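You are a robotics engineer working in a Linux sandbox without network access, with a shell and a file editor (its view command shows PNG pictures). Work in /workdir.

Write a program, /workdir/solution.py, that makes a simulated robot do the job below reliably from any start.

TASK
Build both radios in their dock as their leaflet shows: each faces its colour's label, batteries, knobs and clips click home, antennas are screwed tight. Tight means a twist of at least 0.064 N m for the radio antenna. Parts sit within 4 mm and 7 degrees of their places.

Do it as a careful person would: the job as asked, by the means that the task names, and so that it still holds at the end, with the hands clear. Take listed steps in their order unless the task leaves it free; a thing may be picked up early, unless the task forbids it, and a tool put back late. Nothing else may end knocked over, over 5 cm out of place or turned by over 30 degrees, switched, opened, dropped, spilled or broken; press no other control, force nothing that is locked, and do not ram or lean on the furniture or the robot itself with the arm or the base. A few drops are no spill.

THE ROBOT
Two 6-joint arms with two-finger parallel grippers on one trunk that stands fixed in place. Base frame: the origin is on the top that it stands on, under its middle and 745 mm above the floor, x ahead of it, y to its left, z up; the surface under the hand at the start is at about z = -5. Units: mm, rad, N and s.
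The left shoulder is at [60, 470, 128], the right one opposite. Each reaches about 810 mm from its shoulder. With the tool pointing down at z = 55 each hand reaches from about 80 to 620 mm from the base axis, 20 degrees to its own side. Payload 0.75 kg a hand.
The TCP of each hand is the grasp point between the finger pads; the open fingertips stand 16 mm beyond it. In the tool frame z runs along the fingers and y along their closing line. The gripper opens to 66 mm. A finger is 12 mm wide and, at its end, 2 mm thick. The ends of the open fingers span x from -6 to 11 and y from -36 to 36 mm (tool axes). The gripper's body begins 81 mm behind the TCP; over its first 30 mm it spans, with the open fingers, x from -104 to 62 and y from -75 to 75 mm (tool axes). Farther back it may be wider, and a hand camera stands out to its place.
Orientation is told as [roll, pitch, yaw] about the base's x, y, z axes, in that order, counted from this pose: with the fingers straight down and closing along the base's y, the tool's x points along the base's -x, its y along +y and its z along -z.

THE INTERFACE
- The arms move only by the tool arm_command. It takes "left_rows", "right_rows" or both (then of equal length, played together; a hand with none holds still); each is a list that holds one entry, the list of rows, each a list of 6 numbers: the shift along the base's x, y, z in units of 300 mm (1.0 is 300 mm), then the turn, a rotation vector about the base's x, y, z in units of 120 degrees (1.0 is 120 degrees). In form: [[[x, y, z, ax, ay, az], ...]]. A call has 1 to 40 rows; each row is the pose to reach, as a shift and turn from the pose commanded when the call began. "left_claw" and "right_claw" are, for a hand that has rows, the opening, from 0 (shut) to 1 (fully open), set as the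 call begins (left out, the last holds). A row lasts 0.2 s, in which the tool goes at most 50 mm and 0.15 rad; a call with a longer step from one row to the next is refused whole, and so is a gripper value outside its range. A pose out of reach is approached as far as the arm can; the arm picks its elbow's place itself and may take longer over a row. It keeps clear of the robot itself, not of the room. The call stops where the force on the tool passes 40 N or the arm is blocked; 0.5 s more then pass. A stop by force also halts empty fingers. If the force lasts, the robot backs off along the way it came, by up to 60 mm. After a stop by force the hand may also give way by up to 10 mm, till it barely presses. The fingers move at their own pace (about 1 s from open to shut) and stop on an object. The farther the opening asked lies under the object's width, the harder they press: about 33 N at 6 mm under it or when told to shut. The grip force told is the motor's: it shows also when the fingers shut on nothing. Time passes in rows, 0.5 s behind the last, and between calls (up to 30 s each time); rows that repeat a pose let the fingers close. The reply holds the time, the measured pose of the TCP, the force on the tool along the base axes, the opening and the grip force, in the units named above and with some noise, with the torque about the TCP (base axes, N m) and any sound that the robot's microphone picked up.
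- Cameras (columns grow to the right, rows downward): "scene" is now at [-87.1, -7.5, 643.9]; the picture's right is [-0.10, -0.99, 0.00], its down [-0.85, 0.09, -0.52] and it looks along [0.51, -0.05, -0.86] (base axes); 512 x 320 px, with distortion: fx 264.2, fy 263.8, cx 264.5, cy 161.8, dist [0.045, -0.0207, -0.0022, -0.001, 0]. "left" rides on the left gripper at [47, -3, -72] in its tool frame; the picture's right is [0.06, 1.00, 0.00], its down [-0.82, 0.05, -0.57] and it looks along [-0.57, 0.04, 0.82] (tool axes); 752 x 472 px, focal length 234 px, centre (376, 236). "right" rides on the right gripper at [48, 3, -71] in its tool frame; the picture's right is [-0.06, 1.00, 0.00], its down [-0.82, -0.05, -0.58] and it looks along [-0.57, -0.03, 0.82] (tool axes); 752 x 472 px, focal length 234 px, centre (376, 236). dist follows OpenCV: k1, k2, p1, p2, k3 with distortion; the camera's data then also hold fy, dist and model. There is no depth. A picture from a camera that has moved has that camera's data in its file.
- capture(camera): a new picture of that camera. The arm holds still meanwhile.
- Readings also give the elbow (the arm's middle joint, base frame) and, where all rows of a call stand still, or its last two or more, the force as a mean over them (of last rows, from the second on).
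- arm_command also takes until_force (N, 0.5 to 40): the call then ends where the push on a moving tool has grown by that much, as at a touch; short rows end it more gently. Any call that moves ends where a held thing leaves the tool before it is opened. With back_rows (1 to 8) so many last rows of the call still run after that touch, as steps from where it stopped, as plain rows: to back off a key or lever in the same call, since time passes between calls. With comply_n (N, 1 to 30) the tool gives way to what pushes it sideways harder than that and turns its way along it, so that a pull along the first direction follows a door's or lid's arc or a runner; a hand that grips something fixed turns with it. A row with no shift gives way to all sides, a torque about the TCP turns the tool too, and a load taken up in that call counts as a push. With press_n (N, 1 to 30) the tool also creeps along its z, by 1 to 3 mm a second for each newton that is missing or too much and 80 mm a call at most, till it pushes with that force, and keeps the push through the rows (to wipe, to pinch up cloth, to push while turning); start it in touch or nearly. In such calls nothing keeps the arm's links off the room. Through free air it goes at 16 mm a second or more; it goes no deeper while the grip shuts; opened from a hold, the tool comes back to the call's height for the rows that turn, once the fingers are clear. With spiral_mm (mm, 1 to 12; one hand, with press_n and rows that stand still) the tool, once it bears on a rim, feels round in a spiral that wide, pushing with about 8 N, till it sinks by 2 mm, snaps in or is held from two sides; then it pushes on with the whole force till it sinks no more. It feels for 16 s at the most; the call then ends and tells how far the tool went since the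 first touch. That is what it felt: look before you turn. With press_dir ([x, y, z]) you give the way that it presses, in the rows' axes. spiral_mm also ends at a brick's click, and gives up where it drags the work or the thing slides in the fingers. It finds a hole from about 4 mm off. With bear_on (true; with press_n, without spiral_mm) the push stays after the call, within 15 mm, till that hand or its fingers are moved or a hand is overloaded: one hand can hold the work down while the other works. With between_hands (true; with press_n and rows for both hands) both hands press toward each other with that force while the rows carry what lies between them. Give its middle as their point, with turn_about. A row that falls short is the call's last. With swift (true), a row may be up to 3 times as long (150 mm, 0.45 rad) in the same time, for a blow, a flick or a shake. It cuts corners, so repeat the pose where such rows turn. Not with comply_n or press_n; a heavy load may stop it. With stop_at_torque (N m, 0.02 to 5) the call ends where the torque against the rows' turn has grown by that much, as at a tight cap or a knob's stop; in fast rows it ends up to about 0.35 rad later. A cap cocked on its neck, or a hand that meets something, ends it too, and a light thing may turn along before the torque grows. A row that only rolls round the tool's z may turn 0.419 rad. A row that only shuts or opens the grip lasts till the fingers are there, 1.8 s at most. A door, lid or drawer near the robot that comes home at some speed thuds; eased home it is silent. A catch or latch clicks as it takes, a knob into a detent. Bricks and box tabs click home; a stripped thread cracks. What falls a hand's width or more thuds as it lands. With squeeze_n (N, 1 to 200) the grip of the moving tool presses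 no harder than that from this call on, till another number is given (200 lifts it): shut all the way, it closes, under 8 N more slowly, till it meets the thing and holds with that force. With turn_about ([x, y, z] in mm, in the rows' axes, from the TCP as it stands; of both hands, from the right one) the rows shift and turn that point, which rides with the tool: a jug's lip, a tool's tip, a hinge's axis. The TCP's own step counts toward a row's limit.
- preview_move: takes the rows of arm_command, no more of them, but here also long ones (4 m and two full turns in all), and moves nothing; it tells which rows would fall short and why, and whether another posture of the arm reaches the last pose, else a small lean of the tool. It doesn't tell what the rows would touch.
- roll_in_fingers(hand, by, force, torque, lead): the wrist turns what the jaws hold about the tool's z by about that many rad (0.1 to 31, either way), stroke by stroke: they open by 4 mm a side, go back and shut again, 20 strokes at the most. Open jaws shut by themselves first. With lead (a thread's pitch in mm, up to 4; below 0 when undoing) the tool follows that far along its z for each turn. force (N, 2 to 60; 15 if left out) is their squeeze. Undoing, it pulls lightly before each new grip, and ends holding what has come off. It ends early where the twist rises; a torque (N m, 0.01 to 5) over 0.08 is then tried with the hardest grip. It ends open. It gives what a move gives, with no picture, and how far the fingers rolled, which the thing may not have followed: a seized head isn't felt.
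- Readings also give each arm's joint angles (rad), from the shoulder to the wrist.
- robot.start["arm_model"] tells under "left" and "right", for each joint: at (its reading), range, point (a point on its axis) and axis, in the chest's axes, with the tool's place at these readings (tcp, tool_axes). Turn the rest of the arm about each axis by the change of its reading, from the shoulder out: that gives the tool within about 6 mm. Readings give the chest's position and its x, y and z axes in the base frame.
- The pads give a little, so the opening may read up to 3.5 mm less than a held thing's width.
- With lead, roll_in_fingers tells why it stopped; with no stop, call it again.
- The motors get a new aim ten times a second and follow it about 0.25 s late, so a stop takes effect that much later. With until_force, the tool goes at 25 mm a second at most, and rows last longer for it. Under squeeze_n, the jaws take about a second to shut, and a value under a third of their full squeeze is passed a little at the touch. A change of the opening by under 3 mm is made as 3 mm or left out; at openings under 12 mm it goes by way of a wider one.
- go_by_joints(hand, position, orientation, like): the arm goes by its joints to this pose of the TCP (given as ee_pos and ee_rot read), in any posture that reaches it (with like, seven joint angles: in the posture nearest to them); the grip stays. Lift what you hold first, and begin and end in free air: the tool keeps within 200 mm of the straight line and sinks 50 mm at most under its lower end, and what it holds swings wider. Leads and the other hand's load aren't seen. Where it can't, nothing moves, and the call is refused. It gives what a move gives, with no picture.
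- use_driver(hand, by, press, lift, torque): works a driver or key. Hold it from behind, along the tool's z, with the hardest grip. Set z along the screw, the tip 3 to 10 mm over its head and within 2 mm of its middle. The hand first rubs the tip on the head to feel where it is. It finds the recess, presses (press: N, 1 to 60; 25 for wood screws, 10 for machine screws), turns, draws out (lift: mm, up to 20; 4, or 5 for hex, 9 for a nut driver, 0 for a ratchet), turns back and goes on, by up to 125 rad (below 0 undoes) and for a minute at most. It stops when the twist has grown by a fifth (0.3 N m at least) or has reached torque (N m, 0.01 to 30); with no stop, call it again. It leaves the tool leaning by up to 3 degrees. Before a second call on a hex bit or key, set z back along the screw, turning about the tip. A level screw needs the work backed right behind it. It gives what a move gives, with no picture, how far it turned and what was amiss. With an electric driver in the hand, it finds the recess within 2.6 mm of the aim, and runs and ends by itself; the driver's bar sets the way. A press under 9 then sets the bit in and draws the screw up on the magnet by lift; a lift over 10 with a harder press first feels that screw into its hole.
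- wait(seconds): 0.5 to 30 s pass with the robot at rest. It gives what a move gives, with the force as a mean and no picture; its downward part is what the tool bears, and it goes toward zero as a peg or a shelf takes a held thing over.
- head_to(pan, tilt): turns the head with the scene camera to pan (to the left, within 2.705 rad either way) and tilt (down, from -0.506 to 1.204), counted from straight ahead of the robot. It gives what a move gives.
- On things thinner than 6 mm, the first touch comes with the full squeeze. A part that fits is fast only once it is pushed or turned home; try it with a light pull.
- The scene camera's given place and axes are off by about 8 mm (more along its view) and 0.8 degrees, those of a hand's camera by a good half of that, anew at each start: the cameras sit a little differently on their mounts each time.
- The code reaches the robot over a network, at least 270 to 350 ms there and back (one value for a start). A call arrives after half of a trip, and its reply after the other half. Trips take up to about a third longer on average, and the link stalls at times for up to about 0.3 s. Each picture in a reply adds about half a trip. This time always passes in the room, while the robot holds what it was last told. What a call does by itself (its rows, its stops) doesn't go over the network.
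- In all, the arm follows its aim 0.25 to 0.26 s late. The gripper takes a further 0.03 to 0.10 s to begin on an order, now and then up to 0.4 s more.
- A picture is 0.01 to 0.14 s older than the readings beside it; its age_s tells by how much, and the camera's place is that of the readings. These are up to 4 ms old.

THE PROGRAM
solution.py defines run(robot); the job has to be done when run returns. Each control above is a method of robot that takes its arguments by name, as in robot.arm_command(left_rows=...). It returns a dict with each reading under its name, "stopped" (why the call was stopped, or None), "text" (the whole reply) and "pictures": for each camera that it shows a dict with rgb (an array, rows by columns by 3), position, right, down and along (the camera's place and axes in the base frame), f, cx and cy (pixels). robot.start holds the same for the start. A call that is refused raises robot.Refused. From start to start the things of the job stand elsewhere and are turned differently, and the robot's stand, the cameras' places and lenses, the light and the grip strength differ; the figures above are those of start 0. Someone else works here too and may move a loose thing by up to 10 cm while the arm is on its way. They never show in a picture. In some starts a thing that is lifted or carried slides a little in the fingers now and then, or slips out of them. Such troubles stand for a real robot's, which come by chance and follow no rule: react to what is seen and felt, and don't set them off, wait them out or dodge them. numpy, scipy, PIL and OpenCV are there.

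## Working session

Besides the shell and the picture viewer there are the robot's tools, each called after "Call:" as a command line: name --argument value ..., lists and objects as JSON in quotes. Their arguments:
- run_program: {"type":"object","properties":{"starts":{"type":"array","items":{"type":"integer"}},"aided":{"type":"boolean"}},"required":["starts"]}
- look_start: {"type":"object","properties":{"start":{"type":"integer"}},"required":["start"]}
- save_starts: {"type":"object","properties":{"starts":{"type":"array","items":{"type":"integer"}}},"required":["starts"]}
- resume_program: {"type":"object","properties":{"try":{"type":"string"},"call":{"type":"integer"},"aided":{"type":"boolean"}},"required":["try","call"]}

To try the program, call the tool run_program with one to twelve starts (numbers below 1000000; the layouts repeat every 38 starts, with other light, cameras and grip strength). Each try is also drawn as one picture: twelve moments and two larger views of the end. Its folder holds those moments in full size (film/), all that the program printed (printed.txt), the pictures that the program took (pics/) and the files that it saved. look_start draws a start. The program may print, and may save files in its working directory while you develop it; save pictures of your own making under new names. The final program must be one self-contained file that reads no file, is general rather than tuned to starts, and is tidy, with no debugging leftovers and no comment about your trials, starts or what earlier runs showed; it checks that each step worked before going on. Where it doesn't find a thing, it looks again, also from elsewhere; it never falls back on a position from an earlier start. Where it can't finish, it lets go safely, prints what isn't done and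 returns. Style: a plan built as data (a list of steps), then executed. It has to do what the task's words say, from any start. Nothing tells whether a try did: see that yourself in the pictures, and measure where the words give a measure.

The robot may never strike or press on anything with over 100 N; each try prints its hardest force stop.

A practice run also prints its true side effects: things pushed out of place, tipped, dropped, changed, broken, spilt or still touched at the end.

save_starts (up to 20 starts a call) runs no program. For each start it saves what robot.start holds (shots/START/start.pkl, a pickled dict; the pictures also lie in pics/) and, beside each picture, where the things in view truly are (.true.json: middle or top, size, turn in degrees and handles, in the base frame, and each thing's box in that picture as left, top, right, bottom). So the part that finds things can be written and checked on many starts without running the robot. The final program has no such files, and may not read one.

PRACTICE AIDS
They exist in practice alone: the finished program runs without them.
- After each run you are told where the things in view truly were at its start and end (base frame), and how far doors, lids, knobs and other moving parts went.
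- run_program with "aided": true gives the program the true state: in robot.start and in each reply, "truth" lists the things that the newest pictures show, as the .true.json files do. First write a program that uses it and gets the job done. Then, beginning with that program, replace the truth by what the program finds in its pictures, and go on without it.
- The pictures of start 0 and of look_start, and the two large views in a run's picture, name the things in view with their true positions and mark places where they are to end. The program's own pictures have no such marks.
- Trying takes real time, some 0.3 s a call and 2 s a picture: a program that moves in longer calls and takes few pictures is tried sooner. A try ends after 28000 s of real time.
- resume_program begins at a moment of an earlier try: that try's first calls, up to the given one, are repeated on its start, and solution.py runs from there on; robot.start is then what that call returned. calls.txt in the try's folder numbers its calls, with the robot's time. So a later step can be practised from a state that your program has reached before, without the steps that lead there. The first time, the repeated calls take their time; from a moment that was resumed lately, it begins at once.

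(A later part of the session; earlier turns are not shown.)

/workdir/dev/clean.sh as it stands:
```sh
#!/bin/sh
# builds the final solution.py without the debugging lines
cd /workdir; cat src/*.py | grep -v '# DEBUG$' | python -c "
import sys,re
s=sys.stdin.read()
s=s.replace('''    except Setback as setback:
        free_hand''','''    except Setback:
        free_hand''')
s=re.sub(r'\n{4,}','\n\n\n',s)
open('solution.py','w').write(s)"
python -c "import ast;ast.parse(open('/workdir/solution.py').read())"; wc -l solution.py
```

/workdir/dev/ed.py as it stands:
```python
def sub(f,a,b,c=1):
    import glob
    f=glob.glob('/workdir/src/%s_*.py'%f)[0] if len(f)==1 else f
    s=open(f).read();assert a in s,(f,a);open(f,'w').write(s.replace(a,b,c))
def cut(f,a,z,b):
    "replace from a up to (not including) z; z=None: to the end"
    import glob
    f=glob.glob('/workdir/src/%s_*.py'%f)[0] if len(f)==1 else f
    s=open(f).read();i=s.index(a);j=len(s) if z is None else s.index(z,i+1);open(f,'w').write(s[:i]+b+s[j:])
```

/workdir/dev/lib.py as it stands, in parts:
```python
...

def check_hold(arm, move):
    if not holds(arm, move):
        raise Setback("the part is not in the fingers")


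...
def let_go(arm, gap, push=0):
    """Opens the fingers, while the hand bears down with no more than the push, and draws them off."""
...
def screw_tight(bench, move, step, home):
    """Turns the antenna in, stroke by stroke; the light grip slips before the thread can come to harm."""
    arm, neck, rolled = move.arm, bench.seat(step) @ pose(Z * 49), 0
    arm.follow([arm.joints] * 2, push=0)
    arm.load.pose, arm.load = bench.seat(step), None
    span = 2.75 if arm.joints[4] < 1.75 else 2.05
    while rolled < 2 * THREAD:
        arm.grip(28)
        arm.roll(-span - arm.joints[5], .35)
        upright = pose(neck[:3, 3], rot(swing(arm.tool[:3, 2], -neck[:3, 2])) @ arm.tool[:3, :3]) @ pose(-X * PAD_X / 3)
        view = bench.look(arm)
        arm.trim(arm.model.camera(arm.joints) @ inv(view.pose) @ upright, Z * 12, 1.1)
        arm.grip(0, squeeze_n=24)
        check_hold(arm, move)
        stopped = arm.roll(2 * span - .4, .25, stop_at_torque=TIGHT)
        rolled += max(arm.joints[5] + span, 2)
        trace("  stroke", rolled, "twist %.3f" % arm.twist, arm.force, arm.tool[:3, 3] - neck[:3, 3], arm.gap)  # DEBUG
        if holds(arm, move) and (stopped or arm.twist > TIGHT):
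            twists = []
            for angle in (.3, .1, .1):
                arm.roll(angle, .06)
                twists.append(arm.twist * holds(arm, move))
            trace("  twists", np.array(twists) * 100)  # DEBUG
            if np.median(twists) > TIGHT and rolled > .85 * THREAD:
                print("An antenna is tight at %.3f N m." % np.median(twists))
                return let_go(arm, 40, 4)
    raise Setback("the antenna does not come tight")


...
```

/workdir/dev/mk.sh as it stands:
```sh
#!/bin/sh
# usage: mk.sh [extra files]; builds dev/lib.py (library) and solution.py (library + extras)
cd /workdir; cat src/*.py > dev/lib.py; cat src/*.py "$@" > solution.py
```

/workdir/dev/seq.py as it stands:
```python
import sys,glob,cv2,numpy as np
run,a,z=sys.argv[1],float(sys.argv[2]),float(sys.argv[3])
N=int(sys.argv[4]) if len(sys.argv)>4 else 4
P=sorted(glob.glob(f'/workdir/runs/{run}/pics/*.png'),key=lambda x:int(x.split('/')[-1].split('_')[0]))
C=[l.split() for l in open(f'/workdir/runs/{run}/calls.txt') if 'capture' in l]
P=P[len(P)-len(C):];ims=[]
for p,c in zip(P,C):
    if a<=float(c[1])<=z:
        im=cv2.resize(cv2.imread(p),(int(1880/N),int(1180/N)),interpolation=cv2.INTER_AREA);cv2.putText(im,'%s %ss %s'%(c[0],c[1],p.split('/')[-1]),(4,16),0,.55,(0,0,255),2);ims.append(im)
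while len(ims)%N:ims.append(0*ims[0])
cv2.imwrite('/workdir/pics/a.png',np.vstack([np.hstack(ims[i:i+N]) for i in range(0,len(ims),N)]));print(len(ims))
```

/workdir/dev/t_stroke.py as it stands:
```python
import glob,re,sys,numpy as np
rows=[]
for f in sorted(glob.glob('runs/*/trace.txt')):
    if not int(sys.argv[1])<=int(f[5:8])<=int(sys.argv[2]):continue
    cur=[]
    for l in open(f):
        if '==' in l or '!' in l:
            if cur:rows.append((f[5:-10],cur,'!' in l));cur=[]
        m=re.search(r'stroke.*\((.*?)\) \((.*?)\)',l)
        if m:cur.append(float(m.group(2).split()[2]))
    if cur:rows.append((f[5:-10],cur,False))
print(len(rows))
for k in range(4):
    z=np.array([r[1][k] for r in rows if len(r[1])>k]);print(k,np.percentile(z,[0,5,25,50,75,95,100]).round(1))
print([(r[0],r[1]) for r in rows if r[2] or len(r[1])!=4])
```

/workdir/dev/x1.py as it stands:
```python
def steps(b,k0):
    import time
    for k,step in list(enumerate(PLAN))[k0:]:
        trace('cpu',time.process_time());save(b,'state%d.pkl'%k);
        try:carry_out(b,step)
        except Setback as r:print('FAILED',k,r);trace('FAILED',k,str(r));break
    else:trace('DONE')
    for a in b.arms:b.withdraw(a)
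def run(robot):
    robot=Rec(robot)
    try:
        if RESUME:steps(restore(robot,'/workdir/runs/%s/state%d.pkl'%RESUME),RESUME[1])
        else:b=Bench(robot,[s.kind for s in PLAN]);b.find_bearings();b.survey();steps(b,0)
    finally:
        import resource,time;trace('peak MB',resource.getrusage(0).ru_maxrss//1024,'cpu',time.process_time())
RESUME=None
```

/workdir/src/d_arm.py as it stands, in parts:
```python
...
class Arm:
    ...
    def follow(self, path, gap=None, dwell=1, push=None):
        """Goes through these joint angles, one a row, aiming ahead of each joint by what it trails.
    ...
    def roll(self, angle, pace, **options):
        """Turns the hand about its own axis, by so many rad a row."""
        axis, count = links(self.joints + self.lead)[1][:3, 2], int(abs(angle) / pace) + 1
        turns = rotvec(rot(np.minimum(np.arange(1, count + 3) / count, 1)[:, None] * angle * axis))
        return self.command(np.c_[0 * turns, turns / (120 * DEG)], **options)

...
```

View /workdir/pics/a.png

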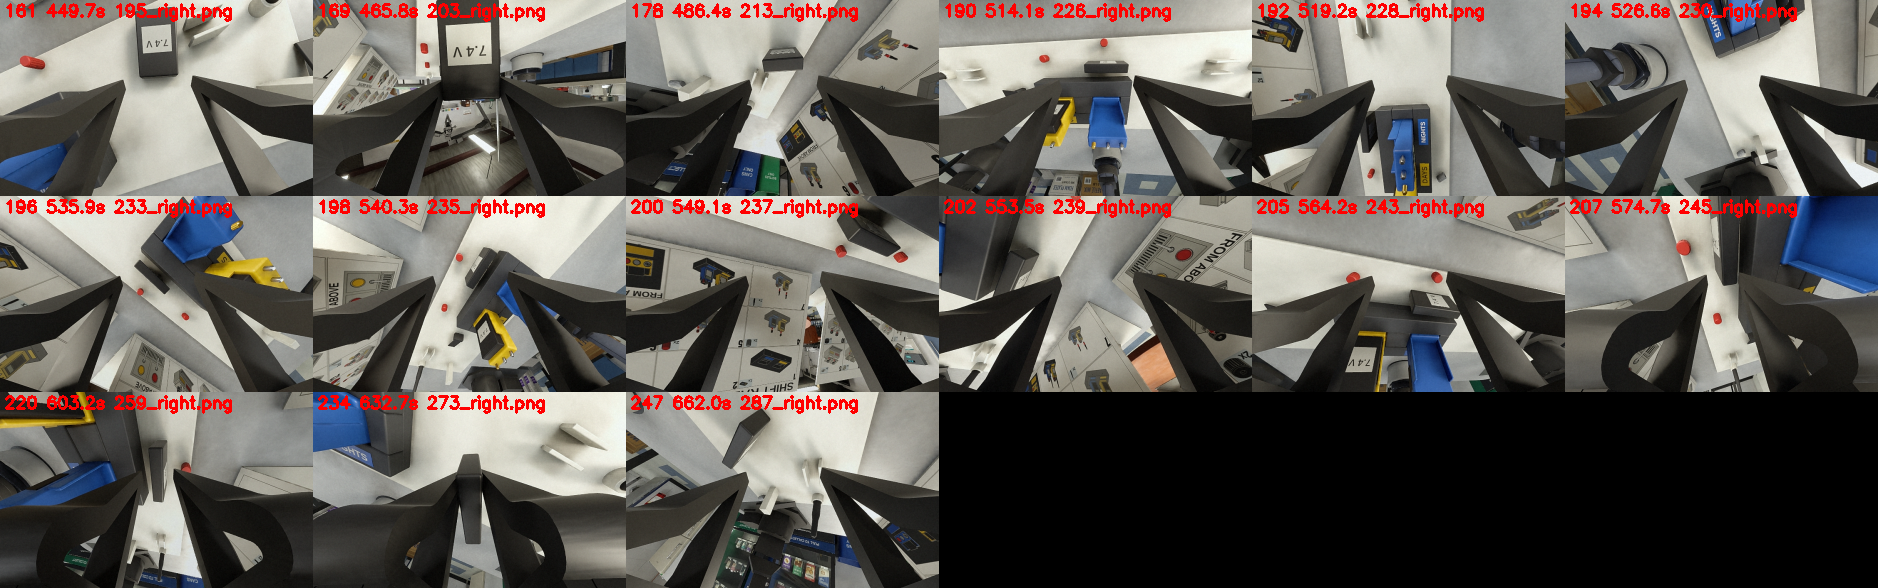

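```bash
cd /workdir/dev && python - <<'EOF'
from ed import *
sub('i','''        check_hold(arm, move)
        stopped = arm.roll(''','''        check_hold(arm, move)
        arm.follow([arm.joints] * 2, push=5)  # a loose antenna would follow a rising hand off its post
        stopped = arm.roll(''')
sub('i','return let_go(arm, 40, 4)','return let_go(arm, 40, 8)')
EOF
cd .. && sh dev/mk.sh dev/x_aid.py dev/x1.py; df -h /workdir | tail -1
```

```text
/dev/vda        252G  5.1G   77G   7% /
```

Call:
run_program --starts '[3442,3427,50,44,4597,4598]' --aided true

```text
start 3442: the program ran to its end; ended at 1339 s after 579 calls; force stops 0; side effects: none; picture: runs/054_start3442/film.png
truly, at the start (base frame, mm): yellow radio body middle [248.0, 118.0, 61.0], turned 85.0 degrees; blue radio body middle [267.0, -171.0, 61.0], turned 175.0 degrees; battery pack middle [217.0, 234.0, 10.0], turned 88.0 degrees; grey channel knob middle [466.0, 16.0, -1.0], turned 12.0 degrees; red volume knob middle [173.0, 278.0, -1.0], turned 93.0 degrees; belt clip middle [337.0, 156.0, 6.0], turned -109.0 degrees; radio antenna middle [369.0, 328.0, 45.0], turned -85.0 degrees; battery pack middle [278.0, -238.0, 10.0], turned -176.0 degrees; red volume knob middle [364.0, -267.0, 11.0], turned 63.0 degrees; belt clip middle [255.0, -395.0, 2.0], turned 70.0 degrees; radio antenna middle [423.0, -360.0, 45.0], turned -85.0 degrees; twin radio dock middle [326.0, -21.0, 23.0], turned -85.0 degrees; white parts board middle [336.0, -21.0, 28.0], turned -85.0 degrees; sauce pump leaflet middle [621.0, 228.0, 125.0], turned -85.0 degrees; radio leaflet middle [661.0, -268.0, 125.0], turned -86.0 degrees
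truly, at the end (base frame, mm): yellow radio body middle [322.0, 29.0, 81.0], turned -87.0 degrees; blue radio body middle [329.0, -72.0, 81.0], turned -85.0 degrees; battery pack middle [332.0, 29.0, 87.0], turned -87.0 degrees; grey channel knob middle [313.0, 27.0, 144.0], turned 138.0 degrees; red volume knob middle [314.0, 9.0, 141.0], turned 33.0 degrees; belt clip middle [335.0, 29.0, 106.0], turned -87.0 degrees; radio antenna middle [312.0, 47.0, 175.0], turned 107.0 degrees; battery pack middle [339.0, -71.0, 87.0], turned -85.0 degrees; grey channel knob middle [320.0, -73.0, 144.0], turned -58.0 degrees; red volume knob middle [322.0, -92.0, 141.0], turned -178.0 degrees; belt clip middle [342.0, -71.0, 106.0], turned -86.0 degrees; radio antenna middle [319.0, -53.0, 175.0], turned 52.0 degrees
An antenna is tight at 0.163 N m.
An antenna is tight at 0.178 N m.

start 3427: the program ran to its end; ended at 1621 s after 754 calls; force stops 0; side effects: none; picture: runs/054_start3427/film.png
truly, at the start (base frame, mm): yellow radio body middle [385.0, 282.0, 16.0], turned -76.0 degrees; blue radio body middle [453.0, 40.0, 17.0], turned 126.0 degrees; battery pack middle [162.0, 164.0, 15.0], turned -153.0 degrees; grey channel knob middle [434.0, -86.0, 4.0], turned 31.0 degrees; red volume knob middle [109.0, 171.0, 16.0], turned -122.0 degrees; belt clip middle [98.0, 216.0, 11.0], turned 176.0 degrees; radio antenna middle [243.0, 353.0, 50.0], turned -76.0 degrees; battery pack middle [201.0, -166.0, 15.0], turned -123.0 degrees; grey channel knob middle [251.0, -206.0, 14.0], turned 2.0 degrees; red volume knob middle [450.0, -143.0, 4.0], turned 106.0 degrees; belt clip middle [278.0, -355.0, 11.0], turned 31.0 degrees; radio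 antenna middle [416.0, -315.0, 50.0], turned -76.0 degrees; twin radio dock middle [262.0, 1.0, 28.0], turned -76.0 degrees; white parts board middle [271.0, 4.0, 33.0], turned -76.0 degrees; sauce pump leaflet middle [529.0, 309.0, 130.0], turned -72.0 degrees; radio leaflet middle [612.0, -163.0, 130.0], turned -72.0 degrees
truly, at the end (base frame, mm): yellow radio body middle [249.0, 50.0, 86.0], turned -78.0 degrees; blue radio body middle [274.0, -48.0, 86.0], turned -78.0 degrees; battery pack middle [260.0, 52.0, 92.0], turned -78.0 degrees; grey channel knob middle [240.0, 47.0, 148.0], turned -101.0 degrees; red volume knob middle [244.0, 29.0, 146.0], turned -140.0 degrees; belt clip middle [262.0, 52.0, 111.0], turned -79.0 degrees; radio antenna middle [236.0, 66.0, 180.0], turned 180.0 degrees; battery pack middle [284.0, -46.0, 92.0], turned -78.0 degrees; grey channel knob middle [265.0, -50.0, 148.0], turned -91.0 degrees; red volume knob middle [269.0, -69.0, 146.0], turned 134.0 degrees; belt clip middle [287.0, -45.0, 111.0], turned -78.0 degrees; radio antenna middle [261.0, -31.0, 180.0], turned -167.0 degrees; sauce pump leaflet middle [529.0, 309.0, 130.0], turned -72.0 degrees
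Setback: the red knob lies the other way round.
An antenna is tight at 0.133 N m.
An antenna is tight at 0.176 N m.

start 50: the program ran to its end; ended at 1560 s after 646 calls; force stops 0; side effects: none; picture: runs/054_start50/film.png
truly, at the start (base frame, mm): yellow radio body middle [288.0, 179.0, 63.0], turned 95.0 degrees; blue radio body middle [506.0, -74.0, 14.0], turned 127.0 degrees; battery pack middle [431.0, 116.0, 12.0], turned 69.0 degrees; grey channel knob middle [212.0, -153.0, 12.0], turned -61.0 degrees; red volume knob middle [231.0, 54.0, 13.0], turned 3.0 degrees; belt clip middle [417.0, 8.0, 8.0], turned 158.0 degrees; radio antenna middle [421.0, 294.0, 47.0], turned -96.0 degrees; battery pack middle [256.0, -290.0, 12.0], turned -20.0 degrees; grey channel knob middle [285.0, -329.0, 12.0], turned -9.0 degrees; red volume knob middle [232.0, -47.0, 13.0], turned 179.0 degrees; belt clip middle [328.0, -239.0, 8.0], turned -60.0 degrees; radio antenna middle [350.0, -393.0, 47.0], turned -96.0 degrees; twin radio dock middle [316.0, -42.0, 25.0], turned -96.0 degrees; white parts board middle [326.0, -43.0, 30.0], turned -96.0 degrees; sauce pump leaflet middle [661.0, 157.0, 127.0], turned -94.0 degrees; radio leaflet middle [584.0, -326.0, 127.0], turned -95.0 degrees
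truly, at the end (base frame, mm): yellow radio body middle [321.0, 8.0, 83.0], turned -98.0 degrees; blue radio body middle [310.0, -93.0, 83.0], turned -96.0 degrees; battery pack middle [331.0, 7.0, 90.0], turned 82.0 degrees; grey channel knob middle [312.0, 8.0, 146.0], turned -165.0 degrees; red volume knob middle [309.0, -10.0, 143.0], turned 119.0 degrees; belt clip middle [334.0, 6.0, 108.0], turned -97.0 degrees; radio antenna middle [314.0, 28.0, 177.0], turned -8.0 degrees; battery pack middle [321.0, -94.0, 90.0], turned -96.0 degrees; grey channel knob middle [301.0, -93.0, 146.0], turned -32.0 degrees; red volume knob middle [299.0, -111.0, 143.0], turned -112.0 degrees; belt clip middle [323.0, -94.0, 108.0], turned -97.0 degrees; radio antenna middle [303.0, -73.0, 177.0], turned -157.0 degrees; radio leaflet middle [585.0, -326.0, 127.0], turned -95.0 degrees
An antenna is tight at 0.156 N m.
An antenna is tight at 0.120 N m.

start 44: the program ran to its end; ended at 1697 s after 790 calls; force stops 0; side effects: none; picture: runs/054_start44/film.png
truly, at the start (base frame, mm): yellow radio body middle [189.0, 225.0, 68.0], turned -26.0 degrees; blue radio body middle [482.0, -258.0, 19.0], turned 6.0 degrees; battery pack middle [378.0, 359.0, 17.0], turned -38.0 degrees; grey channel knob middle [219.0, 369.0, 16.0], turned 173.0 degrees; red volume knob middle [279.0, 181.0, 17.0], turned -107.0 degrees; belt clip middle [418.0, 126.0, 6.0], turned 139.0 degrees; radio antenna middle [332.0, 367.0, 51.0], turned -85.0 degrees; battery pack middle [441.0, -43.0, 15.0], turned 90.0 degrees; grey channel knob middle [317.0, -338.0, 16.0], turned 162.0 degrees; red volume knob middle [292.0, -151.0, 17.0], turned -35.0 degrees;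 belt clip middle [239.0, -282.0, 12.0], turned -82.0 degrees; radio antenna middle [398.0, -320.0, 51.0], turned -85.0 degrees; radio leaflet middle [619.0, -205.0, 132.0], turned -87.0 degrees; sauce pump leaflet middle [586.0, 271.0, 132.0], turned -85.0 degrees; twin radio dock middle [295.0, 17.0, 30.0], turned -85.0 degrees
truly, at the end (base frame, mm): yellow radio body middle [290.0, 67.0, 88.0], turned -86.0 degrees; blue radio body middle [299.0, -33.0, 88.0], turned -85.0 degrees; battery pack middle [300.0, 68.0, 94.0], turned -86.0 degrees; grey channel knob middle [290.0, -35.0, 150.0], turned -62.0 degrees; red volume knob middle [283.0, 47.0, 148.0], turned 73.0 degrees; belt clip middle [303.0, 68.0, 112.0], turned -85.0 degrees; radio antenna middle [280.0, 85.0, 182.0], turned 100.0 degrees; battery pack middle [309.0, -33.0, 94.0], turned -85.0 degrees; grey channel knob middle [281.0, 65.0, 150.0], turned 163.0 degrees; red volume knob middle [292.0, -54.0, 148.0], turned -32.0 degrees; belt clip middle [312.0, -32.0, 112.0], turned -85.0 degrees; radio antenna middle [288.0, -15.0, 182.0], turned -53.0 degrees; sauce pump leaflet middle [586.0, 271.0, 132.0], turned -85.0 degrees
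An antenna is tight at 0.119 N m.
An antenna is tight at 0.142 N m.

start 4597: the program ran to its end; ended at 1459 s after 659 calls; force stops 0; side effects: none; picture: runs/054_start4597/film.png
truly, at the start (base frame, mm): yellow radio body middle [110.0, 69.0, 67.0], turned -133.0 degrees; blue radio body middle [83.0, -57.0, 67.0], turned -86.0 degrees; battery pack middle [173.0, 260.0, 16.0], turned -158.0 degrees; grey channel knob middle [220.0, 253.0, 16.0], turned 95.0 degrees; red volume knob middle [368.0, 201.0, 17.0], turned -78.0 degrees; belt clip middle [318.0, 230.0, 22.0], turned 74.0 degrees; radio antenna middle [349.0, 328.0, 51.0], turned -103.0 degrees; battery pack middle [174.0, -196.0, 16.0], turned -4.0 degrees; grey channel knob middle [353.0, 43.0, 11.0], turned -18.0 degrees; red volume knob middle [167.0, -243.0, 17.0], turned 128.0 degrees; belt clip middle [233.0, -354.0, 12.0], turned 162.0 degrees; radio antenna middle [191.0, -344.0, 51.0], turned -103.0 degrees; twin radio dock middle [202.0, 8.0, 29.0], turned -103.0 degrees; white parts board middle [211.0, 5.0, 34.0], turned -103.0 degrees; radio leaflet middle [422.0, -269.0, 131.0], turned -101.0 degrees; sauce pump leaflet middle [558.0, 155.0, 131.0], turned -103.0 degrees
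truly, at the end (base frame, mm): yellow radio body middle [214.0, 56.0, 87.0], turned -105.0 degrees; blue radio body middle [191.0, -42.0, 87.0], turned -103.0 degrees; battery pack middle [224.0, 53.0, 93.0], turned -105.0 degrees; grey channel knob middle [205.0, 57.0, 150.0], turned -82.0 degrees; red volume knob middle [201.0, 39.0, 147.0], turned -125.0 degrees; belt clip middle [227.0, 53.0, 112.0], turned -104.0 degrees; radio antenna middle [210.0, 76.0, 181.0], turned 104.0 degrees; battery pack middle [201.0, -44.0, 93.0], turned -103.0 degrees; grey channel knob middle [182.0, -41.0, 150.0], turned 144.0 degrees; red volume knob middle [178.0, -59.0, 147.0], turned 94.0 degrees; belt clip middle [204.0, -45.0, 112.0], turned -104.0 degrees; radio antenna middle [187.0, -22.0, 181.0], turned -28.0 degrees; radio leaflet middle [422.0, -269.0, 131.0], turned -101.0 degrees
An antenna is tight at 0.179 N m.
An antenna is tight at 0.176 N m.

start 4598: the program ran to its end; ended at 1738 s after 758 calls; force stops 0; side effects: none; picture: runs/054_start4598/film.png
truly, at the start (base frame, mm): yellow radio body middle [509.0, 18.0, 27.0], turned -131.0 degrees; blue radio body middle [236.0, -388.0, 19.0], turned 40.0 degrees; battery pack middle [382.0, 341.0, 12.0], turned -39.0 degrees; grey channel knob middle [355.0, 296.0, 11.0], turned -119.0 degrees; red volume knob middle [395.0, 406.0, 13.0], turned -73.0 degrees; belt clip middle [443.0, 135.0, 2.0], turned 90.0 degrees; radio antenna middle [431.0, 381.0, 47.0], turned -97.0 degrees; battery pack middle [303.0, -319.0, 12.0], turned 174.0 degrees; grey channel knob middle [144.0, 16.0, 1.0], turned 150.0 degrees; red volume knob middle [409.0, -229.0, 13.0], turned -160.0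 degrees; belt clip middle [269.0, -213.0, 8.0], turned 86.0 degrees; radio antenna middle [347.0, -304.0, 47.0], turned -97.0 degrees; twin radio dock middle [320.0, 47.0, 25.0], turned -97.0 degrees; white parts board middle [330.0, 46.0, 30.0], turned -97.0 degrees; sauce pump leaflet middle [659.0, 232.0, 127.0], turned -97.0 degrees; radio leaflet middle [593.0, -239.0, 127.0], turned -96.0 degrees
truly, at the end (base frame, mm): yellow radio body middle [326.0, 96.0, 83.0], turned -99.0 degrees; blue radio body middle [313.0, -2.0, 83.0], turned -98.0 degrees; battery pack middle [336.0, 95.0, 89.0], turned -99.0 degrees; grey channel knob middle [317.0, 97.0, 145.0], turned -164.0 degrees; red volume knob middle [314.0, 79.0, 143.0], turned -120.0 degrees; belt clip middle [339.0, 94.0, 108.0], turned -99.0 degrees; radio antenna middle [320.0, 117.0, 177.0], turned 97.0 degrees; battery pack middle [324.0, -4.0, 89.0], turned -98.0 degrees; grey channel knob middle [304.0, -2.0, 145.0], turned -64.0 degrees; red volume knob middle [301.0, -20.0, 143.0], turned -41.0 degrees; belt clip middle [326.0, -4.0, 108.0], turned -98.0 degrees; radio antenna middle [307.0, 18.0, 177.0], turned 171.0 degrees
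Setback: the left arm was stopped in row 5 (left hand): the held thing left the tool; the commanded pose is now the measured one.
Setback: the right arm was stopped in row 23 (right hand): the held thing left the tool; the commanded pose is now the measured one.
Setback: the part is not in the fingers.
An antenna is tight at 0.121 N m.
An antenna is tight at 0.094 N m.
```

```bash
cd /workdir && sh dev/clean.sh; n=$(ls runs | tail -1 | cut -c1-3); python dev/t_stroke.py $n $n; grep -h "stroke\|twists" runs/${n}_*/trace.txt | cut -c1-70 | head -80
```

```text
2116 solution.py
12
0 [-2.5 -2.2 -1.7 -1.  -0.   1.   1.7]
1 [-2.9 -2.5 -1.5  0.2  1.4  2.4  2.8]
2 [-4.  -3.  -0.9 -0.3  0.6  1.1  1.4]
3 [-2.  -1.8 -0.9 -0.1  0.8  1.4  1.5]
[('054_start3427', [1.7, 1.4, 0.0, 1.3, -1.0]), ('054_start4598', [0.4, -0.1, 0.6, -0.8, 0.3])]
  stroke 5.1 twist 0.052 (1.1 -5.1 4.9) (-0.2 3.1 1.7) 13.9
  stroke 10.2 twist 0.033 (-0.3 -1.8 0.3) (-2.6 3.4 1.4) 13.9
  stroke 15.3 twist 0.024 (0.3 -1 -0.7) (-2 2.8 0) 13.8
  stroke 20.13 twist 0.028 (0.2 -0.2 2.2) (-0.4 6 1.3) 2.2
  stroke 22.13 twist -0.107 (-1 1.5 0.1) (-0.9 -0.9 -1) 13.8
  twists (12.9 13.3 19.7)
  stroke 5.11 twist 0.016 (1.4 6 5.1) (0.2 0.3 -0.1) 13.8
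  stroke 10.21 twist 0.060 (3.2 6.4 5) (0 0 -2.9) 13.8
  stroke 15.31 twist 0.036 (5 8.7 9.1) (0.9 -1.6 -1.5) 13.8
  stroke 18.86 twist -0.112 (-1.8 -1.8 -0.4) (-1.4 -0.1 -0.3) 13.8
  twists (12.4 17.6 19.7)
  stroke 5.09 twist 0.033 (3.5 -6.3 7.9) (-1.2 0.5 -1) 13.9
  stroke 10.18 twist -0.009 (4.4 -6.4 6.6) (-0.5 1.6 1.4) 13.9
  stroke 15.28 twist 0.025 (5.7 -8.7 6.9) (-0.4 1 -0.5) 13.9
  stroke 18.84 twist -0.099 (2.4 -2.3 0.4) (-3.7 0.7 -1.1) 13.9
  twists (12.3 16.3 16.4)
  stroke 5.1 twist 0.014 (4.1 6.4 7) (-0.3 0 -1.4) 13.9
  stroke 10.18 twist 0.014 (6.2 8.8 6.7) (-1.6 -0.2 -2.2) 13.9
  stroke 15.29 twist 0.046 (0.8 1.1 4.3) (-1 -0.1 -0.3) 13.9
  stroke 18.87 twist -0.141 (-2.7 -4.4 0.3) (1.1 -2.6 0.2) 13.9
  twists (13.6 20.1 17.8)
  stroke 5.08 twist 0.023 (1.1 -0.7 1.6) (-1.3 0.4 -2.5) 13.7
  stroke 10.17 twist 0.055 (0.8 -0.3 -0.1) (-1.2 -0.8 2) 14.0
  stroke 15.26 twist 0.023 (1.4 0 0.5) (-2.1 -0.8 0.9) 13.7
  stroke 19.05 twist -0.096 (0 0.8 0.2) (-3.8 1.3 1.4) 13.7
  twists (11.9 15.2 3.2)
  stroke 5.1 twist 0.035 (2.9 5.2 4.9) (-0.6 -0.9 0.2) 13.7
  stroke 10.2 twist 0.036 (5.3 11 4.6) (-1.3 -2.3 2.8) 13.7
  stroke 15.3 twist 0.047 (1.4 3 6.7) (-0.5 -1 -4) 13.7
  stroke 18.87 twist -0.112 (2.6 3 -0.1) (-0.3 -5 1.5) 13.7
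  twists (14.2 16.3 13.2)
  stroke 5.08 twist 0.040 (-0.1 1.7 0.1) (-1.6 0.2 -1.6) 13.7
  stroke 10.17 twist 0.036 (0.5 -0.7 1) (-1.6 1.9 -1.5) 13.7
  stroke 15.26 twist 0.016 (1.7 -6.5 3.9) (-0.9 3 -0.3) 13.7
  stroke 18.79 twist -0.131 (1.6 -1.4 0.7) (-1.4 0.8 0.7) 13.7
  twists (17.9 18 14.7)
  stroke 5.08 twist 0.031 (-0.2 -1.4 2.4) (3.1 3 -2) 13.7
  stroke 10.18 twist 0.013 (1.5 6.7 6.7) (0.8 1.2 -1.5) 13.3
  stroke 15.28 twist 0.015 (1.5 4.1 1.3) (2.3 -2.4 0.7) 13.7
  stroke 18.97 twist -0.108 (0.4 1.5 -0.3) (3.8 -0.1 0.1) 13.7
  twists (13.3 17.6 23.5)
  stroke 5.12 twist 0.001 (-2.3 1.8 0.1) (-0.4 -0.4 0.4) 13.8
  stroke 10.21 twist 0.023 (1.1 -3 2.9) (-1.3 0 -0.1) 13.8
  stroke 15.3 twist -0.009 (2.8 -5.3 1.3) (-0.4 1.4 0.6) 13.8
  stroke 18.74 twist -0.081 (-0.6 1.3 -0.7) (-3.4 -0.1 -0.8) 13.8
  twists (8.4 12.5 0.2)
  stroke 20.74 twist -0.086 (-0.4 1 0.9) (-2.9 -0.7 0.3) 13.8
  twists (13.3 12.1 9)
  stroke 5.1 twist 0.026 (4.3 -8.4 10.4) (-1.2 -0.3 -2) 13.8
  stroke 10.18 twist 0.071 (3.6 -7.4 4.1) (-1.2 -0.3 0.4) 13.8
  stroke 15.29 twist 0.059 (4.1 -9.9 7.3) (-1.1 -0.5 -2.2) 13.8
  stroke 18.98 twist -0.088 (6 -9.5 7) (-5.3 2.6 -2) 13.8
  twists (10.7 9.4 6.5)
  stroke 5.08 twist 0.002 (3.2 -6.2 6.6) (-0.6 -0.4 -1) 13.8
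  stroke 10.19 twist 0.019 (1.2 -4 3.7) (-0.9 -0.7 -0.4) 13.8
  stroke 15.28 twist 0.012 (5.5 -10.4 7.2) (-0.5 0.1 1.4) 13.9
  stroke 18.98 twist -0.029 (2.9 -3.1 0.7) (-1.8 0.4 -1.6) 13.8
  twists (15.6 17.2 9)
  stroke 5.13 twist 0.013 (2.6 3 3.6) (-0.2 -0.7 -0.7) 13.8
  stroke 10.22 twist 0.001 (5.4 8.7 5.8) (0.5 -0.3 0.8) 13.8
  stroke 15.32 twist 0.015 (2.3 3.3 2.3) (2.9 -1.7 -0.7) 13.8
  stroke 18.91 twist -0.121 (-3.3 -5.1 0.2) (2.3 -5 -0.2) 13.9
  twists (12.8 10.1 12)
```

```bash
cd /workdir && sh dev/clean.sh; awk 'length>120' solution.py; python dev/un.py; cp solution.py dev/final_055.py.txt; diff dev/final_047.py.txt solution.py; grep -n -i "debug\|trace(\|truth\|open(\|pickle" solution.py; rm -f runs/054_*/state*.pkl
```

```text
2116 solution.py
unused {'_'}
undefined set()
set_down {'bench'}
screw_tight {'home'}
1992a1993
>         arm.follow([arm.joints] * 2, push=5)  # a loose antenna would follow a rising hand off its post
2002c2003
<                 return let_go(arm, 40, 4)
---
>                 return let_go(arm, 40, 8)
```

Call:
run_program --starts '[5728,5729,5730,5731,5732,5733,5734,5735]'

```text
start 5728: the program ran to its end; ended at 1413 s after 651 calls; force stops 0; side effects: none; picture: runs/055_start5728/film.png
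truly, at the start (base frame, mm): yellow radio body middle [229.0, 166.0, 66.0], turned -100.0 degrees; blue radio body middle [372.0, -55.0, 66.0], turned 163.0 degrees; battery pack middle [329.0, 77.0, 15.0], turned -165.0 degrees; grey channel knob middle [356.0, 144.0, 4.0], turned 17.0 degrees; red volume knob middle [338.0, 24.0, 15.0], turned -156.0 degrees; belt clip middle [185.0, 281.0, 10.0], turned -112.0 degrees; radio antenna middle [233.0, 351.0, 49.0], turned -77.0 degrees; battery pack middle [154.0, -112.0, 15.0], turned -42.0 degrees; grey channel knob middle [207.0, -312.0, 14.0], turned -72.0 degrees; red volume knob middle [351.0, -332.0, 15.0], turned 130.0 degrees; belt clip middle [245.0, -283.0, 10.0], turned 119.0 degrees; radio antenna middle [384.0, -323.0, 49.0], turned -77.0 degrees; twin radio dock middle [240.0, -1.0, 28.0], turned -77.0 degrees; white parts board middle [250.0, 1.0, 33.0], turned -77.0 degrees; sauce pump leaflet middle [497.0, 287.0, 129.0], turned -77.0 degrees; radio leaflet middle [582.0, -174.0, 129.0], turned -80.0 degrees
truly, at the end (base frame, mm): yellow radio body middle [229.0, 47.0, 86.0], turned -79.0 degrees; blue radio body middle [251.0, -51.0, 86.0], turned -77.0 degrees; battery pack middle [239.0, 49.0, 92.0], turned -79.0 degrees; grey channel knob middle [220.0, 45.0, 148.0], turned 89.0 degrees; red volume knob middle [223.0, 27.0, 146.0], turned 142.0 degrees; belt clip middle [242.0, 50.0, 110.0], turned -79.0 degrees; radio antenna middle [216.0, 64.0, 180.0], turned 54.0 degrees; battery pack middle [261.0, -49.0, 92.0], turned -78.0 degrees; grey channel knob middle [242.0, -54.0, 148.0], turned 72.0 degrees; red volume knob middle [246.0, -72.0, 146.0], turned 31.0 degrees; belt clip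 middle [263.0, -48.0, 110.0], turned -78.0 degrees; radio antenna middle [238.0, -34.0, 180.0], turned 90.0 degrees; sauce pump leaflet middle [497.0, 287.0, 129.0], turned -77.0 degrees
An antenna is tight at 0.094 N m.
An antenna is tight at 0.157 N m.
Both radios are built.

start 5729: the program ran to its end; ended at 1468 s after 647 calls; force stops 0; side effects: none; picture: runs/055_start5729/film.png
truly, at the start (base frame, mm): yellow radio body middle [280.0, 262.0, 64.0], turned 50.0 degrees; blue radio body middle [206.0, -150.0, 64.0], turned 167.0 degrees; battery pack middle [366.0, 222.0, 13.0], turned -24.0 degrees; grey channel knob middle [156.0, 137.0, 12.0], turned -152.0 degrees; red volume knob middle [117.0, 141.0, 3.0], turned -144.0 degrees; belt clip middle [165.0, 202.0, 8.0], turned -118.0 degrees; radio antenna middle [348.0, 332.0, 47.0], turned -101.0 degrees; battery pack middle [108.0, -47.0, 13.0], turned -5.0 degrees; grey channel knob middle [174.0, -286.0, 12.0], turned -36.0 degrees; red volume knob middle [255.0, -177.0, 13.0], turned -108.0 degrees; belt clip middle [147.0, -341.0, 8.0], turned 84.0 degrees; radio antenna middle [214.0, -344.0, 47.0], turned -101.0 degrees; radio leaflet middle [423.0, -312.0, 128.0], turned -103.0 degrees; sauce pump leaflet middle [564.0, 167.0, 128.0], turned -101.0 degrees
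truly, at the end (base frame, mm): yellow radio body middle [222.0, 57.0, 84.0], turned -103.0 degrees; blue radio body middle [201.0, -42.0, 84.0], turned -101.0 degrees; battery pack middle [232.0, 55.0, 90.0], turned -102.0 degrees; grey channel knob middle [213.0, 58.0, 146.0], turned 100.0 degrees; red volume knob middle [209.0, 40.0, 144.0], turned -39.0 degrees; belt clip middle [234.0, 54.0, 108.0], turned -102.0 degrees; radio antenna middle [217.0, 77.0, 178.0], turned -56.0 degrees; grey channel knob middle [192.0, -41.0, 146.0], turned 56.0 degrees; red volume knob middle [189.0, -59.0, 144.0], turned -75.0 degrees; belt clip middle [214.0, -45.0, 108.0], turned -101.0 degrees; radio antenna middle [196.0, -22.0, 178.0], turned -10.0 degrees; radio leaflet middle [423.0, -312.0, 128.0], turned -103.0 degrees
Setback: the grey knob lies the other way round.
Setback: the part is not in the fingers.
An antenna is tight at 0.234 N m.
An antenna is tight at 0.175 N m.
Both radios are built.

start 5730: the program ran to its end; ended at 1561 s after 680 calls; force stops 0; side effects: none; picture: runs/055_start5730/film.png
truly, at the start (base frame, mm): yellow radio body middle [488.0, -9.0, 14.0], turned 36.0 degrees; blue radio body middle [195.0, -108.0, 61.0], turned -2.0 degrees; battery pack middle [418.0, 254.0, 9.0], turned -127.0 degrees; grey channel knob middle [410.0, -6.0, 9.0], turned 67.0 degrees; red volume knob middle [399.0, 172.0, 10.0], turned 151.0 degrees; belt clip middle [412.0, 356.0, 1.0], turned -47.0 degrees; radio antenna middle [347.0, 337.0, 44.0], turned -86.0 degrees; battery pack middle [231.0, -380.0, 10.0], turned -65.0 degrees; grey channel knob middle [354.0, -321.0, 9.0], turned -16.0 degrees; belt clip middle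 [247.0, -178.0, 5.0], turned 82.0 degrees; radio antenna middle [390.0, -352.0, 44.0], turned -86.0 degrees; twin radio dock middle [299.0, -12.0, 23.0], turned -86.0 degrees; white parts board middle [309.0, -11.0, 28.0], turned -86.0 degrees; sauce pump leaflet middle [598.0, 232.0, 124.0], turned -86.0 degrees; radio leaflet middle [573.0, -235.0, 124.0], turned -82.0 degrees
truly, at the end (base frame, mm): yellow radio body middle [296.0, 38.0, 81.0], turned -89.0 degrees; blue radio body middle [301.0, -62.0, 81.0], turned -86.0 degrees; battery pack middle [306.0, 38.0, 87.0], turned -88.0 degrees; grey channel knob middle [287.0, 37.0, 143.0], turned -86.0 degrees; red volume knob middle [287.0, 18.0, 140.0], turned -139.0 degrees; belt clip middle [309.0, 38.0, 105.0], turned -88.0 degrees; radio antenna middle [286.0, 57.0, 174.0], turned -57.0 degrees; battery pack middle [311.0, -62.0, 87.0], turned -87.0 degrees; grey channel knob middle [292.0, -64.0, 143.0], turned 37.0 degrees; red volume knob middle [293.0, -82.0, 140.0], turned 65.0 degrees; belt clip middle [314.0, -61.0, 105.0], turned -86.0 degrees; radio antenna middle [291.0, -44.0, 174.0], turned -144.0 degrees; radio leaflet middle [571.0, -235.0, 124.0], turned -81.0 degrees
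An antenna is tight at 0.125 N m.
An antenna is tight at 0.123 N m.
Both radios are built.

start 5731: the program ran to its end; ended at 1358 s after 647 calls; force stops 0; side effects: none; picture: runs/055_start5731/film.png
truly, at the start (base frame, mm): yellow radio body middle [195.0, 107.0, 64.0], turned -28.0 degrees; blue radio body middle [422.0, -144.0, 64.0], turned -64.0 degrees; battery pack middle [257.0, 334.0, 10.0], turned -87.0 degrees; grey channel knob middle [395.0, -50.0, 12.0], turned 88.0 degrees; red volume knob middle [376.0, 181.0, 14.0], turned 165.0 degrees; belt clip middle [285.0, 201.0, 9.0], turned 17.0 degrees; radio antenna middle [336.0, 294.0, 48.0], turned -85.0 degrees; battery pack middle [420.0, -285.0, 13.0], turned -156.0 degrees; grey channel knob middle [332.0, -245.0, 12.0], turned 140.0 degrees; red volume knob middle [212.0, -230.0, 14.0], turned 23.0 degrees; belt clip middle [285.0, -285.0, 9.0], turned -92.0 degrees; radio antenna middle [394.0, -393.0, 48.0], turned -85.0 degrees; twin radio dock middle [296.0, -56.0, 26.0], turned -85.0 degrees; white parts board middle [305.0, -55.0, 31.0], turned -85.0 degrees; sauce pump leaflet middle [589.0, 195.0, 128.0], turned -85.0 degrees; radio leaflet middle [587.0, -277.0, 128.0], turned -84.0 degrees
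truly, at the end (base frame, mm): yellow radio body middle [291.0, -6.0, 84.0], turned -87.0 degrees; blue radio body middle [299.0, -106.0, 84.0], turned -85.0 degrees; battery pack middle [301.0, -5.0, 90.0], turned -88.0 degrees; grey channel knob middle [282.0, -7.0, 146.0], turned 34.0 degrees; red volume knob middle [283.0, -25.0, 144.0], turned -92.0 degrees; belt clip middle [304.0, -5.0, 109.0], turned -87.0 degrees; radio antenna middle [281.0, 13.0, 178.0], turned -88.0 degrees; battery pack middle [309.0, -105.0, 90.0], turned -86.0 degrees; grey channel knob middle [290.0, -108.0, 146.0], turned 158.0 degrees; red volume knob middle [291.0, -126.0, 144.0], turned -8.0 degrees; belt clip middle [312.0, -105.0, 109.0], turned -85.0 degrees; radio antenna middle [288.0, -88.0, 178.0], turned 109.0 degrees; radio leaflet middle [587.0, -277.0, 128.0], turned -84.0 degrees
Setback: the battery is not where it was.
An antenna is tight at 0.126 N m.
An antenna is tight at 0.132 N m.
Both radios are built.

start 5732: the program ran to its end; ended at 1256 s after 565 calls; force stops 0; side effects: none; picture: runs/055_start5732/film.png
truly, at the start (base frame, mm): yellow radio body middle [377.0, -6.0, 67.0], turned -171.0 degrees; blue radio body middle [303.0, -240.0, 67.0], turned -62.0 degrees; battery pack middle [328.0, 170.0, 16.0], turned -1.0 degrees; grey channel knob middle [373.0, -67.0, 15.0], turned -93.0 degrees; red volume knob middle [81.0, 298.0, 16.0], turned 96.0 degrees; belt clip middle [364.0, 81.0, 7.0], turned -60.0 degrees; radio antenna middle [245.0, 331.0, 50.0], turned -76.0 degrees; battery pack middle [414.0, -384.0, 14.0], turned -102.0 degrees; grey channel knob middle [369.0, -326.0, 15.0], turned -23.0 degrees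; red volume knob middle [232.0, -212.0, 16.0], turned 96.0 degrees; belt clip middle [426.0, -159.0, 12.0], turned 173.0 degrees; radio antenna middle [409.0, -339.0, 50.0], turned -76.0 degrees; twin radio dock middle [259.0, -20.0, 29.0], turned -76.0 degrees; white parts board middle [268.0, -18.0, 34.0], turned -76.0 degrees; sauce pump leaflet middle [510.0, 273.0, 130.0], turned -76.0 degrees; radio leaflet middle [609.0, -240.0, 130.0], turned -81.0 degrees
truly, at the end (base frame, mm): yellow radio body middle [247.0, 28.0, 87.0], turned -78.0 degrees; blue radio body middle [270.0, -69.0, 87.0], turned -76.0 degrees; battery pack middle [257.0, 30.0, 93.0], turned -78.0 degrees; grey channel knob middle [238.0, 25.0, 149.0], turned -17.0 degrees; red volume knob middle [242.0, 7.0, 146.0], turned 34.0 degrees; belt clip middle [260.0, 31.0, 111.0], turned -78.0 degrees; radio antenna middle [234.0, 45.0, 180.0], turned 57.0 degrees; battery pack middle [280.0, -67.0, 93.0], turned -77.0 degrees; grey channel knob middle [262.0, -72.0, 149.0], turned -106.0 degrees; red volume knob middle [266.0, -90.0, 146.0], turned -8.0 degrees; belt clip middle [283.0, -66.0, 111.0], turned -76.0 degrees; radio antenna middle [257.0, -53.0, 180.0], turned 89.0 degrees; sauce pump leaflet middle [510.0, 273.0, 130.0], turned -76.0 degrees
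An antenna is tight at 0.176 N m.
An antenna is tight at 0.173 N m.
Both radios are built.

start 5733: the program ran to its end; ended at 1331 s after 576 calls; force stops 0; side effects: none; picture: runs/055_start5733/film.png
truly, at the start (base frame, mm): yellow radio body middle [327.0, 96.0, 62.0], turned -45.0 degrees; blue radio body middle [113.0, 17.0, 62.0], turned -20.0 degrees; battery pack middle [91.0, 297.0, 11.0], turned -19.0 degrees; grey channel knob middle [220.0, 183.0, 10.0], turned 33.0 degrees; red volume knob middle [289.0, 377.0, 11.0], turned 168.0 degrees; belt clip middle [299.0, 241.0, 5.0], turned 122.0 degrees; radio antenna middle [238.0, 344.0, 45.0], turned -81.0 degrees; battery pack middle [259.0, -175.0, 11.0], turned -173.0 degrees; grey channel knob middle [310.0, -339.0, 10.0], turned -4.0 degrees; red volume knob middle [209.0, -351.0, 11.0], turned -157.0 degrees; belt clip middle [199.0, -294.0, 6.0], turned 102.0 degrees; radio antenna middle [342.0, -338.0, 45.0], turned -81.0 degrees; sauce pump leaflet middle [497.0, 263.0, 125.0], turned -81.0 degrees; twin radio dock middle [221.0, -7.0, 24.0], turned -81.0 degrees; white parts board middle [231.0, -6.0, 29.0], turned -81.0 degrees; radio leaflet middle [555.0, -203.0, 125.0], turned -84.0 degrees
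truly, at the end (base frame, mm): yellow radio body middle [213.0, 43.0, 82.0], turned -83.0 degrees; blue radio body middle [228.0, -57.0, 82.0], turned -83.0 degrees; battery pack middle [223.0, 44.0, 88.0], turned -83.0 degrees; grey channel knob middle [204.0, 41.0, 144.0], turned 51.0 degrees; red volume knob middle [206.0, 22.0, 141.0], turned 76.0 degrees; belt clip middle [226.0, 44.0, 106.0], turned -83.0 degrees; radio antenna middle [202.0, 60.0, 175.0], turned 52.0 degrees; battery pack middle [239.0, -56.0, 88.0], turned -84.0 degrees; grey channel knob middle [220.0, -59.0, 144.0], turned -25.0 degrees; red volume knob middle [222.0, -77.0, 141.0], turned -84.0 degrees; belt clip middle [241.0, -55.0, 106.0], turned -84.0 degrees; radio antenna middle [217.0, -39.0, 175.0], turned -9.0 degrees; sauce pump leaflet middle [497.0, 263.0, 125.0], turned -81.0 degrees; radio leaflet middle [555.0, -203.0, 125.0], turned -84.0 degrees
Setback: the clip is not where it was.
An antenna is tight at 0.161 N m.
An antenna is tight at 0.170 N m.
Both radios are built.

start 5734: the program ran to its end; ended at 1694 s after 773 calls; force stops 0; side effects: none; picture: runs/055_start5734/film.png
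truly, at the start (base frame, mm): yellow radio body middle [188.0, 260.0, 68.0], turned 14.0 degrees; blue radio body middle [72.0, -201.0, 68.0], turned 85.0 degrees; battery pack middle [391.0, 105.0, 17.0], turned 143.0 degrees; grey channel knob middle [357.0, 207.0, 17.0], turned -103.0 degrees; red volume knob middle [455.0, 270.0, 7.0], turned -104.0 degrees; belt clip middle [350.0, 389.0, 9.0], turned -49.0 degrees; radio antenna middle [383.0, 340.0, 52.0], turned -104.0 degrees; battery pack middle [127.0, 33.0, 17.0], turned 110.0 degrees; grey channel knob middle [103.0, -73.0, 17.0], turned 142.0 degrees; red volume knob middle [249.0, -398.0, 7.0], turned 165.0 degrees; belt clip middle [199.0, -195.0, 13.0], turned -165.0 degrees; radio antenna middle [216.0, -330.0, 52.0], turned -104.0 degrees; twin radio dock middle [231.0, 22.0, 30.0], turned -104.0 degrees; white parts board middle [241.0, 19.0, 35.0], turned -104.0 degrees; radio leaflet middle [428.0, -254.0, 132.0], turned -107.0 degrees; sauce pump leaflet middle [590.0, 164.0, 132.0], turned -104.0 degrees
truly, at the end (base frame, mm): yellow radio body middle [243.0, 70.0, 88.0], turned -106.0 degrees; blue radio body middle [218.0, -27.0, 88.0], turned -104.0 degrees; battery pack middle [254.0, 67.0, 94.0], turned -106.0 degrees; grey channel knob middle [234.0, 71.0, 151.0], turned -111.0 degrees; red volume knob middle [229.0, 54.0, 148.0], turned 94.0 degrees; belt clip middle [256.0, 66.0, 113.0], turned -105.0 degrees; radio antenna middle [240.0, 91.0, 182.0], turned 65.0 degrees; battery pack middle [228.0, -30.0, 94.0], turned -105.0 degrees; grey channel knob middle [209.0, -26.0, 151.0], turned -125.0 degrees; red volume knob middle [204.0, -44.0, 148.0], turned 5.0 degrees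; belt clip middle [231.0, -30.0, 113.0], turned -104.0 degrees; radio antenna middle [214.0, -7.0, 182.0], turned -28.0 degrees; radio leaflet middle [428.0, -254.0, 132.0], turned -107.0 degrees
Setback: the grey knob lies the other way round.
Setback: the red knob lies the other way round.
An antenna is tight at 0.115 N m.
An antenna is tight at 0.143 N m.
Both radios are built.

start 5735: the program ran to its end; ended at 1387 s after 626 calls; force stops 0; side effects: none; picture: runs/055_start5735/film.png
truly, at the start (base frame, mm): yellow radio body middle [173.0, 268.0, 68.0], turned 170.0 degrees; blue radio body middle [190.0, -67.0, 68.0], turned 40.0 degrees; battery pack middle [406.0, -5.0, 17.0], turned -3.0 degrees; grey channel knob middle [348.0, 98.0, 16.0], turned -150.0 degrees; red volume knob middle [298.0, 361.0, 6.0], turned 172.0 degrees; belt clip middle [298.0, 192.0, 13.0], turned 122.0 degrees; radio antenna middle [338.0, 304.0, 52.0], turned -85.0 degrees; battery pack middle [437.0, -321.0, 17.0], turned -2.0 degrees; grey channel knob middle [257.0, -181.0, 16.0], turned 103.0 degrees; red volume knob middle [325.0, -443.0, 6.0], turned 4.0 degrees; belt clip middle [423.0, -235.0, 7.0], turned 101.0 degrees; radio antenna middle [394.0, -384.0, 52.0], turned -85.0 degrees; twin radio dock middle [296.0, -46.0, 30.0], turned -85.0 degrees; white parts board middle [306.0, -45.0, 35.0], turned -85.0 degrees; radio leaflet middle [588.0, -237.0, 132.0], turned -86.0 degrees; sauce pump leaflet middle [590.0, 204.0, 132.0], turned -85.0 degrees
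truly, at the end (base frame, mm): yellow radio body middle [292.0, 4.0, 88.0], turned -87.0 degrees; blue radio body middle [299.0, -97.0, 88.0], turned -85.0 degrees; battery pack middle [302.0, 4.0, 94.0], turned -87.0 degrees; grey channel knob middle [283.0, 2.0, 150.0], turned 146.0 degrees; red volume knob middle [284.0, -16.0, 148.0], turned 4.0 degrees; belt clip middle [305.0, 4.0, 113.0], turned -87.0 degrees; radio antenna middle [282.0, 22.0, 182.0], turned 17.0 degrees; battery pack middle [310.0, -96.0, 94.0], turned -86.0 degrees; grey channel knob middle [290.0, -99.0, 150.0], turned 108.0 degrees; red volume knob middle [292.0, -117.0, 148.0], turned 104.0 degrees; belt clip middle [312.0, -96.0, 113.0], turned -86.0 degrees; radio antenna middle [289.0, -79.0, 182.0], turned 50.0 degrees; radio leaflet middle [588.0, -237.0, 132.0], turned -86.0 degrees
An antenna is tight at 0.136 N m.
An antenna is tight at 0.100 N m.
Both radios are built.
```

```bash
cd /workdir && cmp solution.py dev/final_055.py.txt && echo same && python dev/seq.py 055_start5729 1100 1470 6
```

```text
same
30
```

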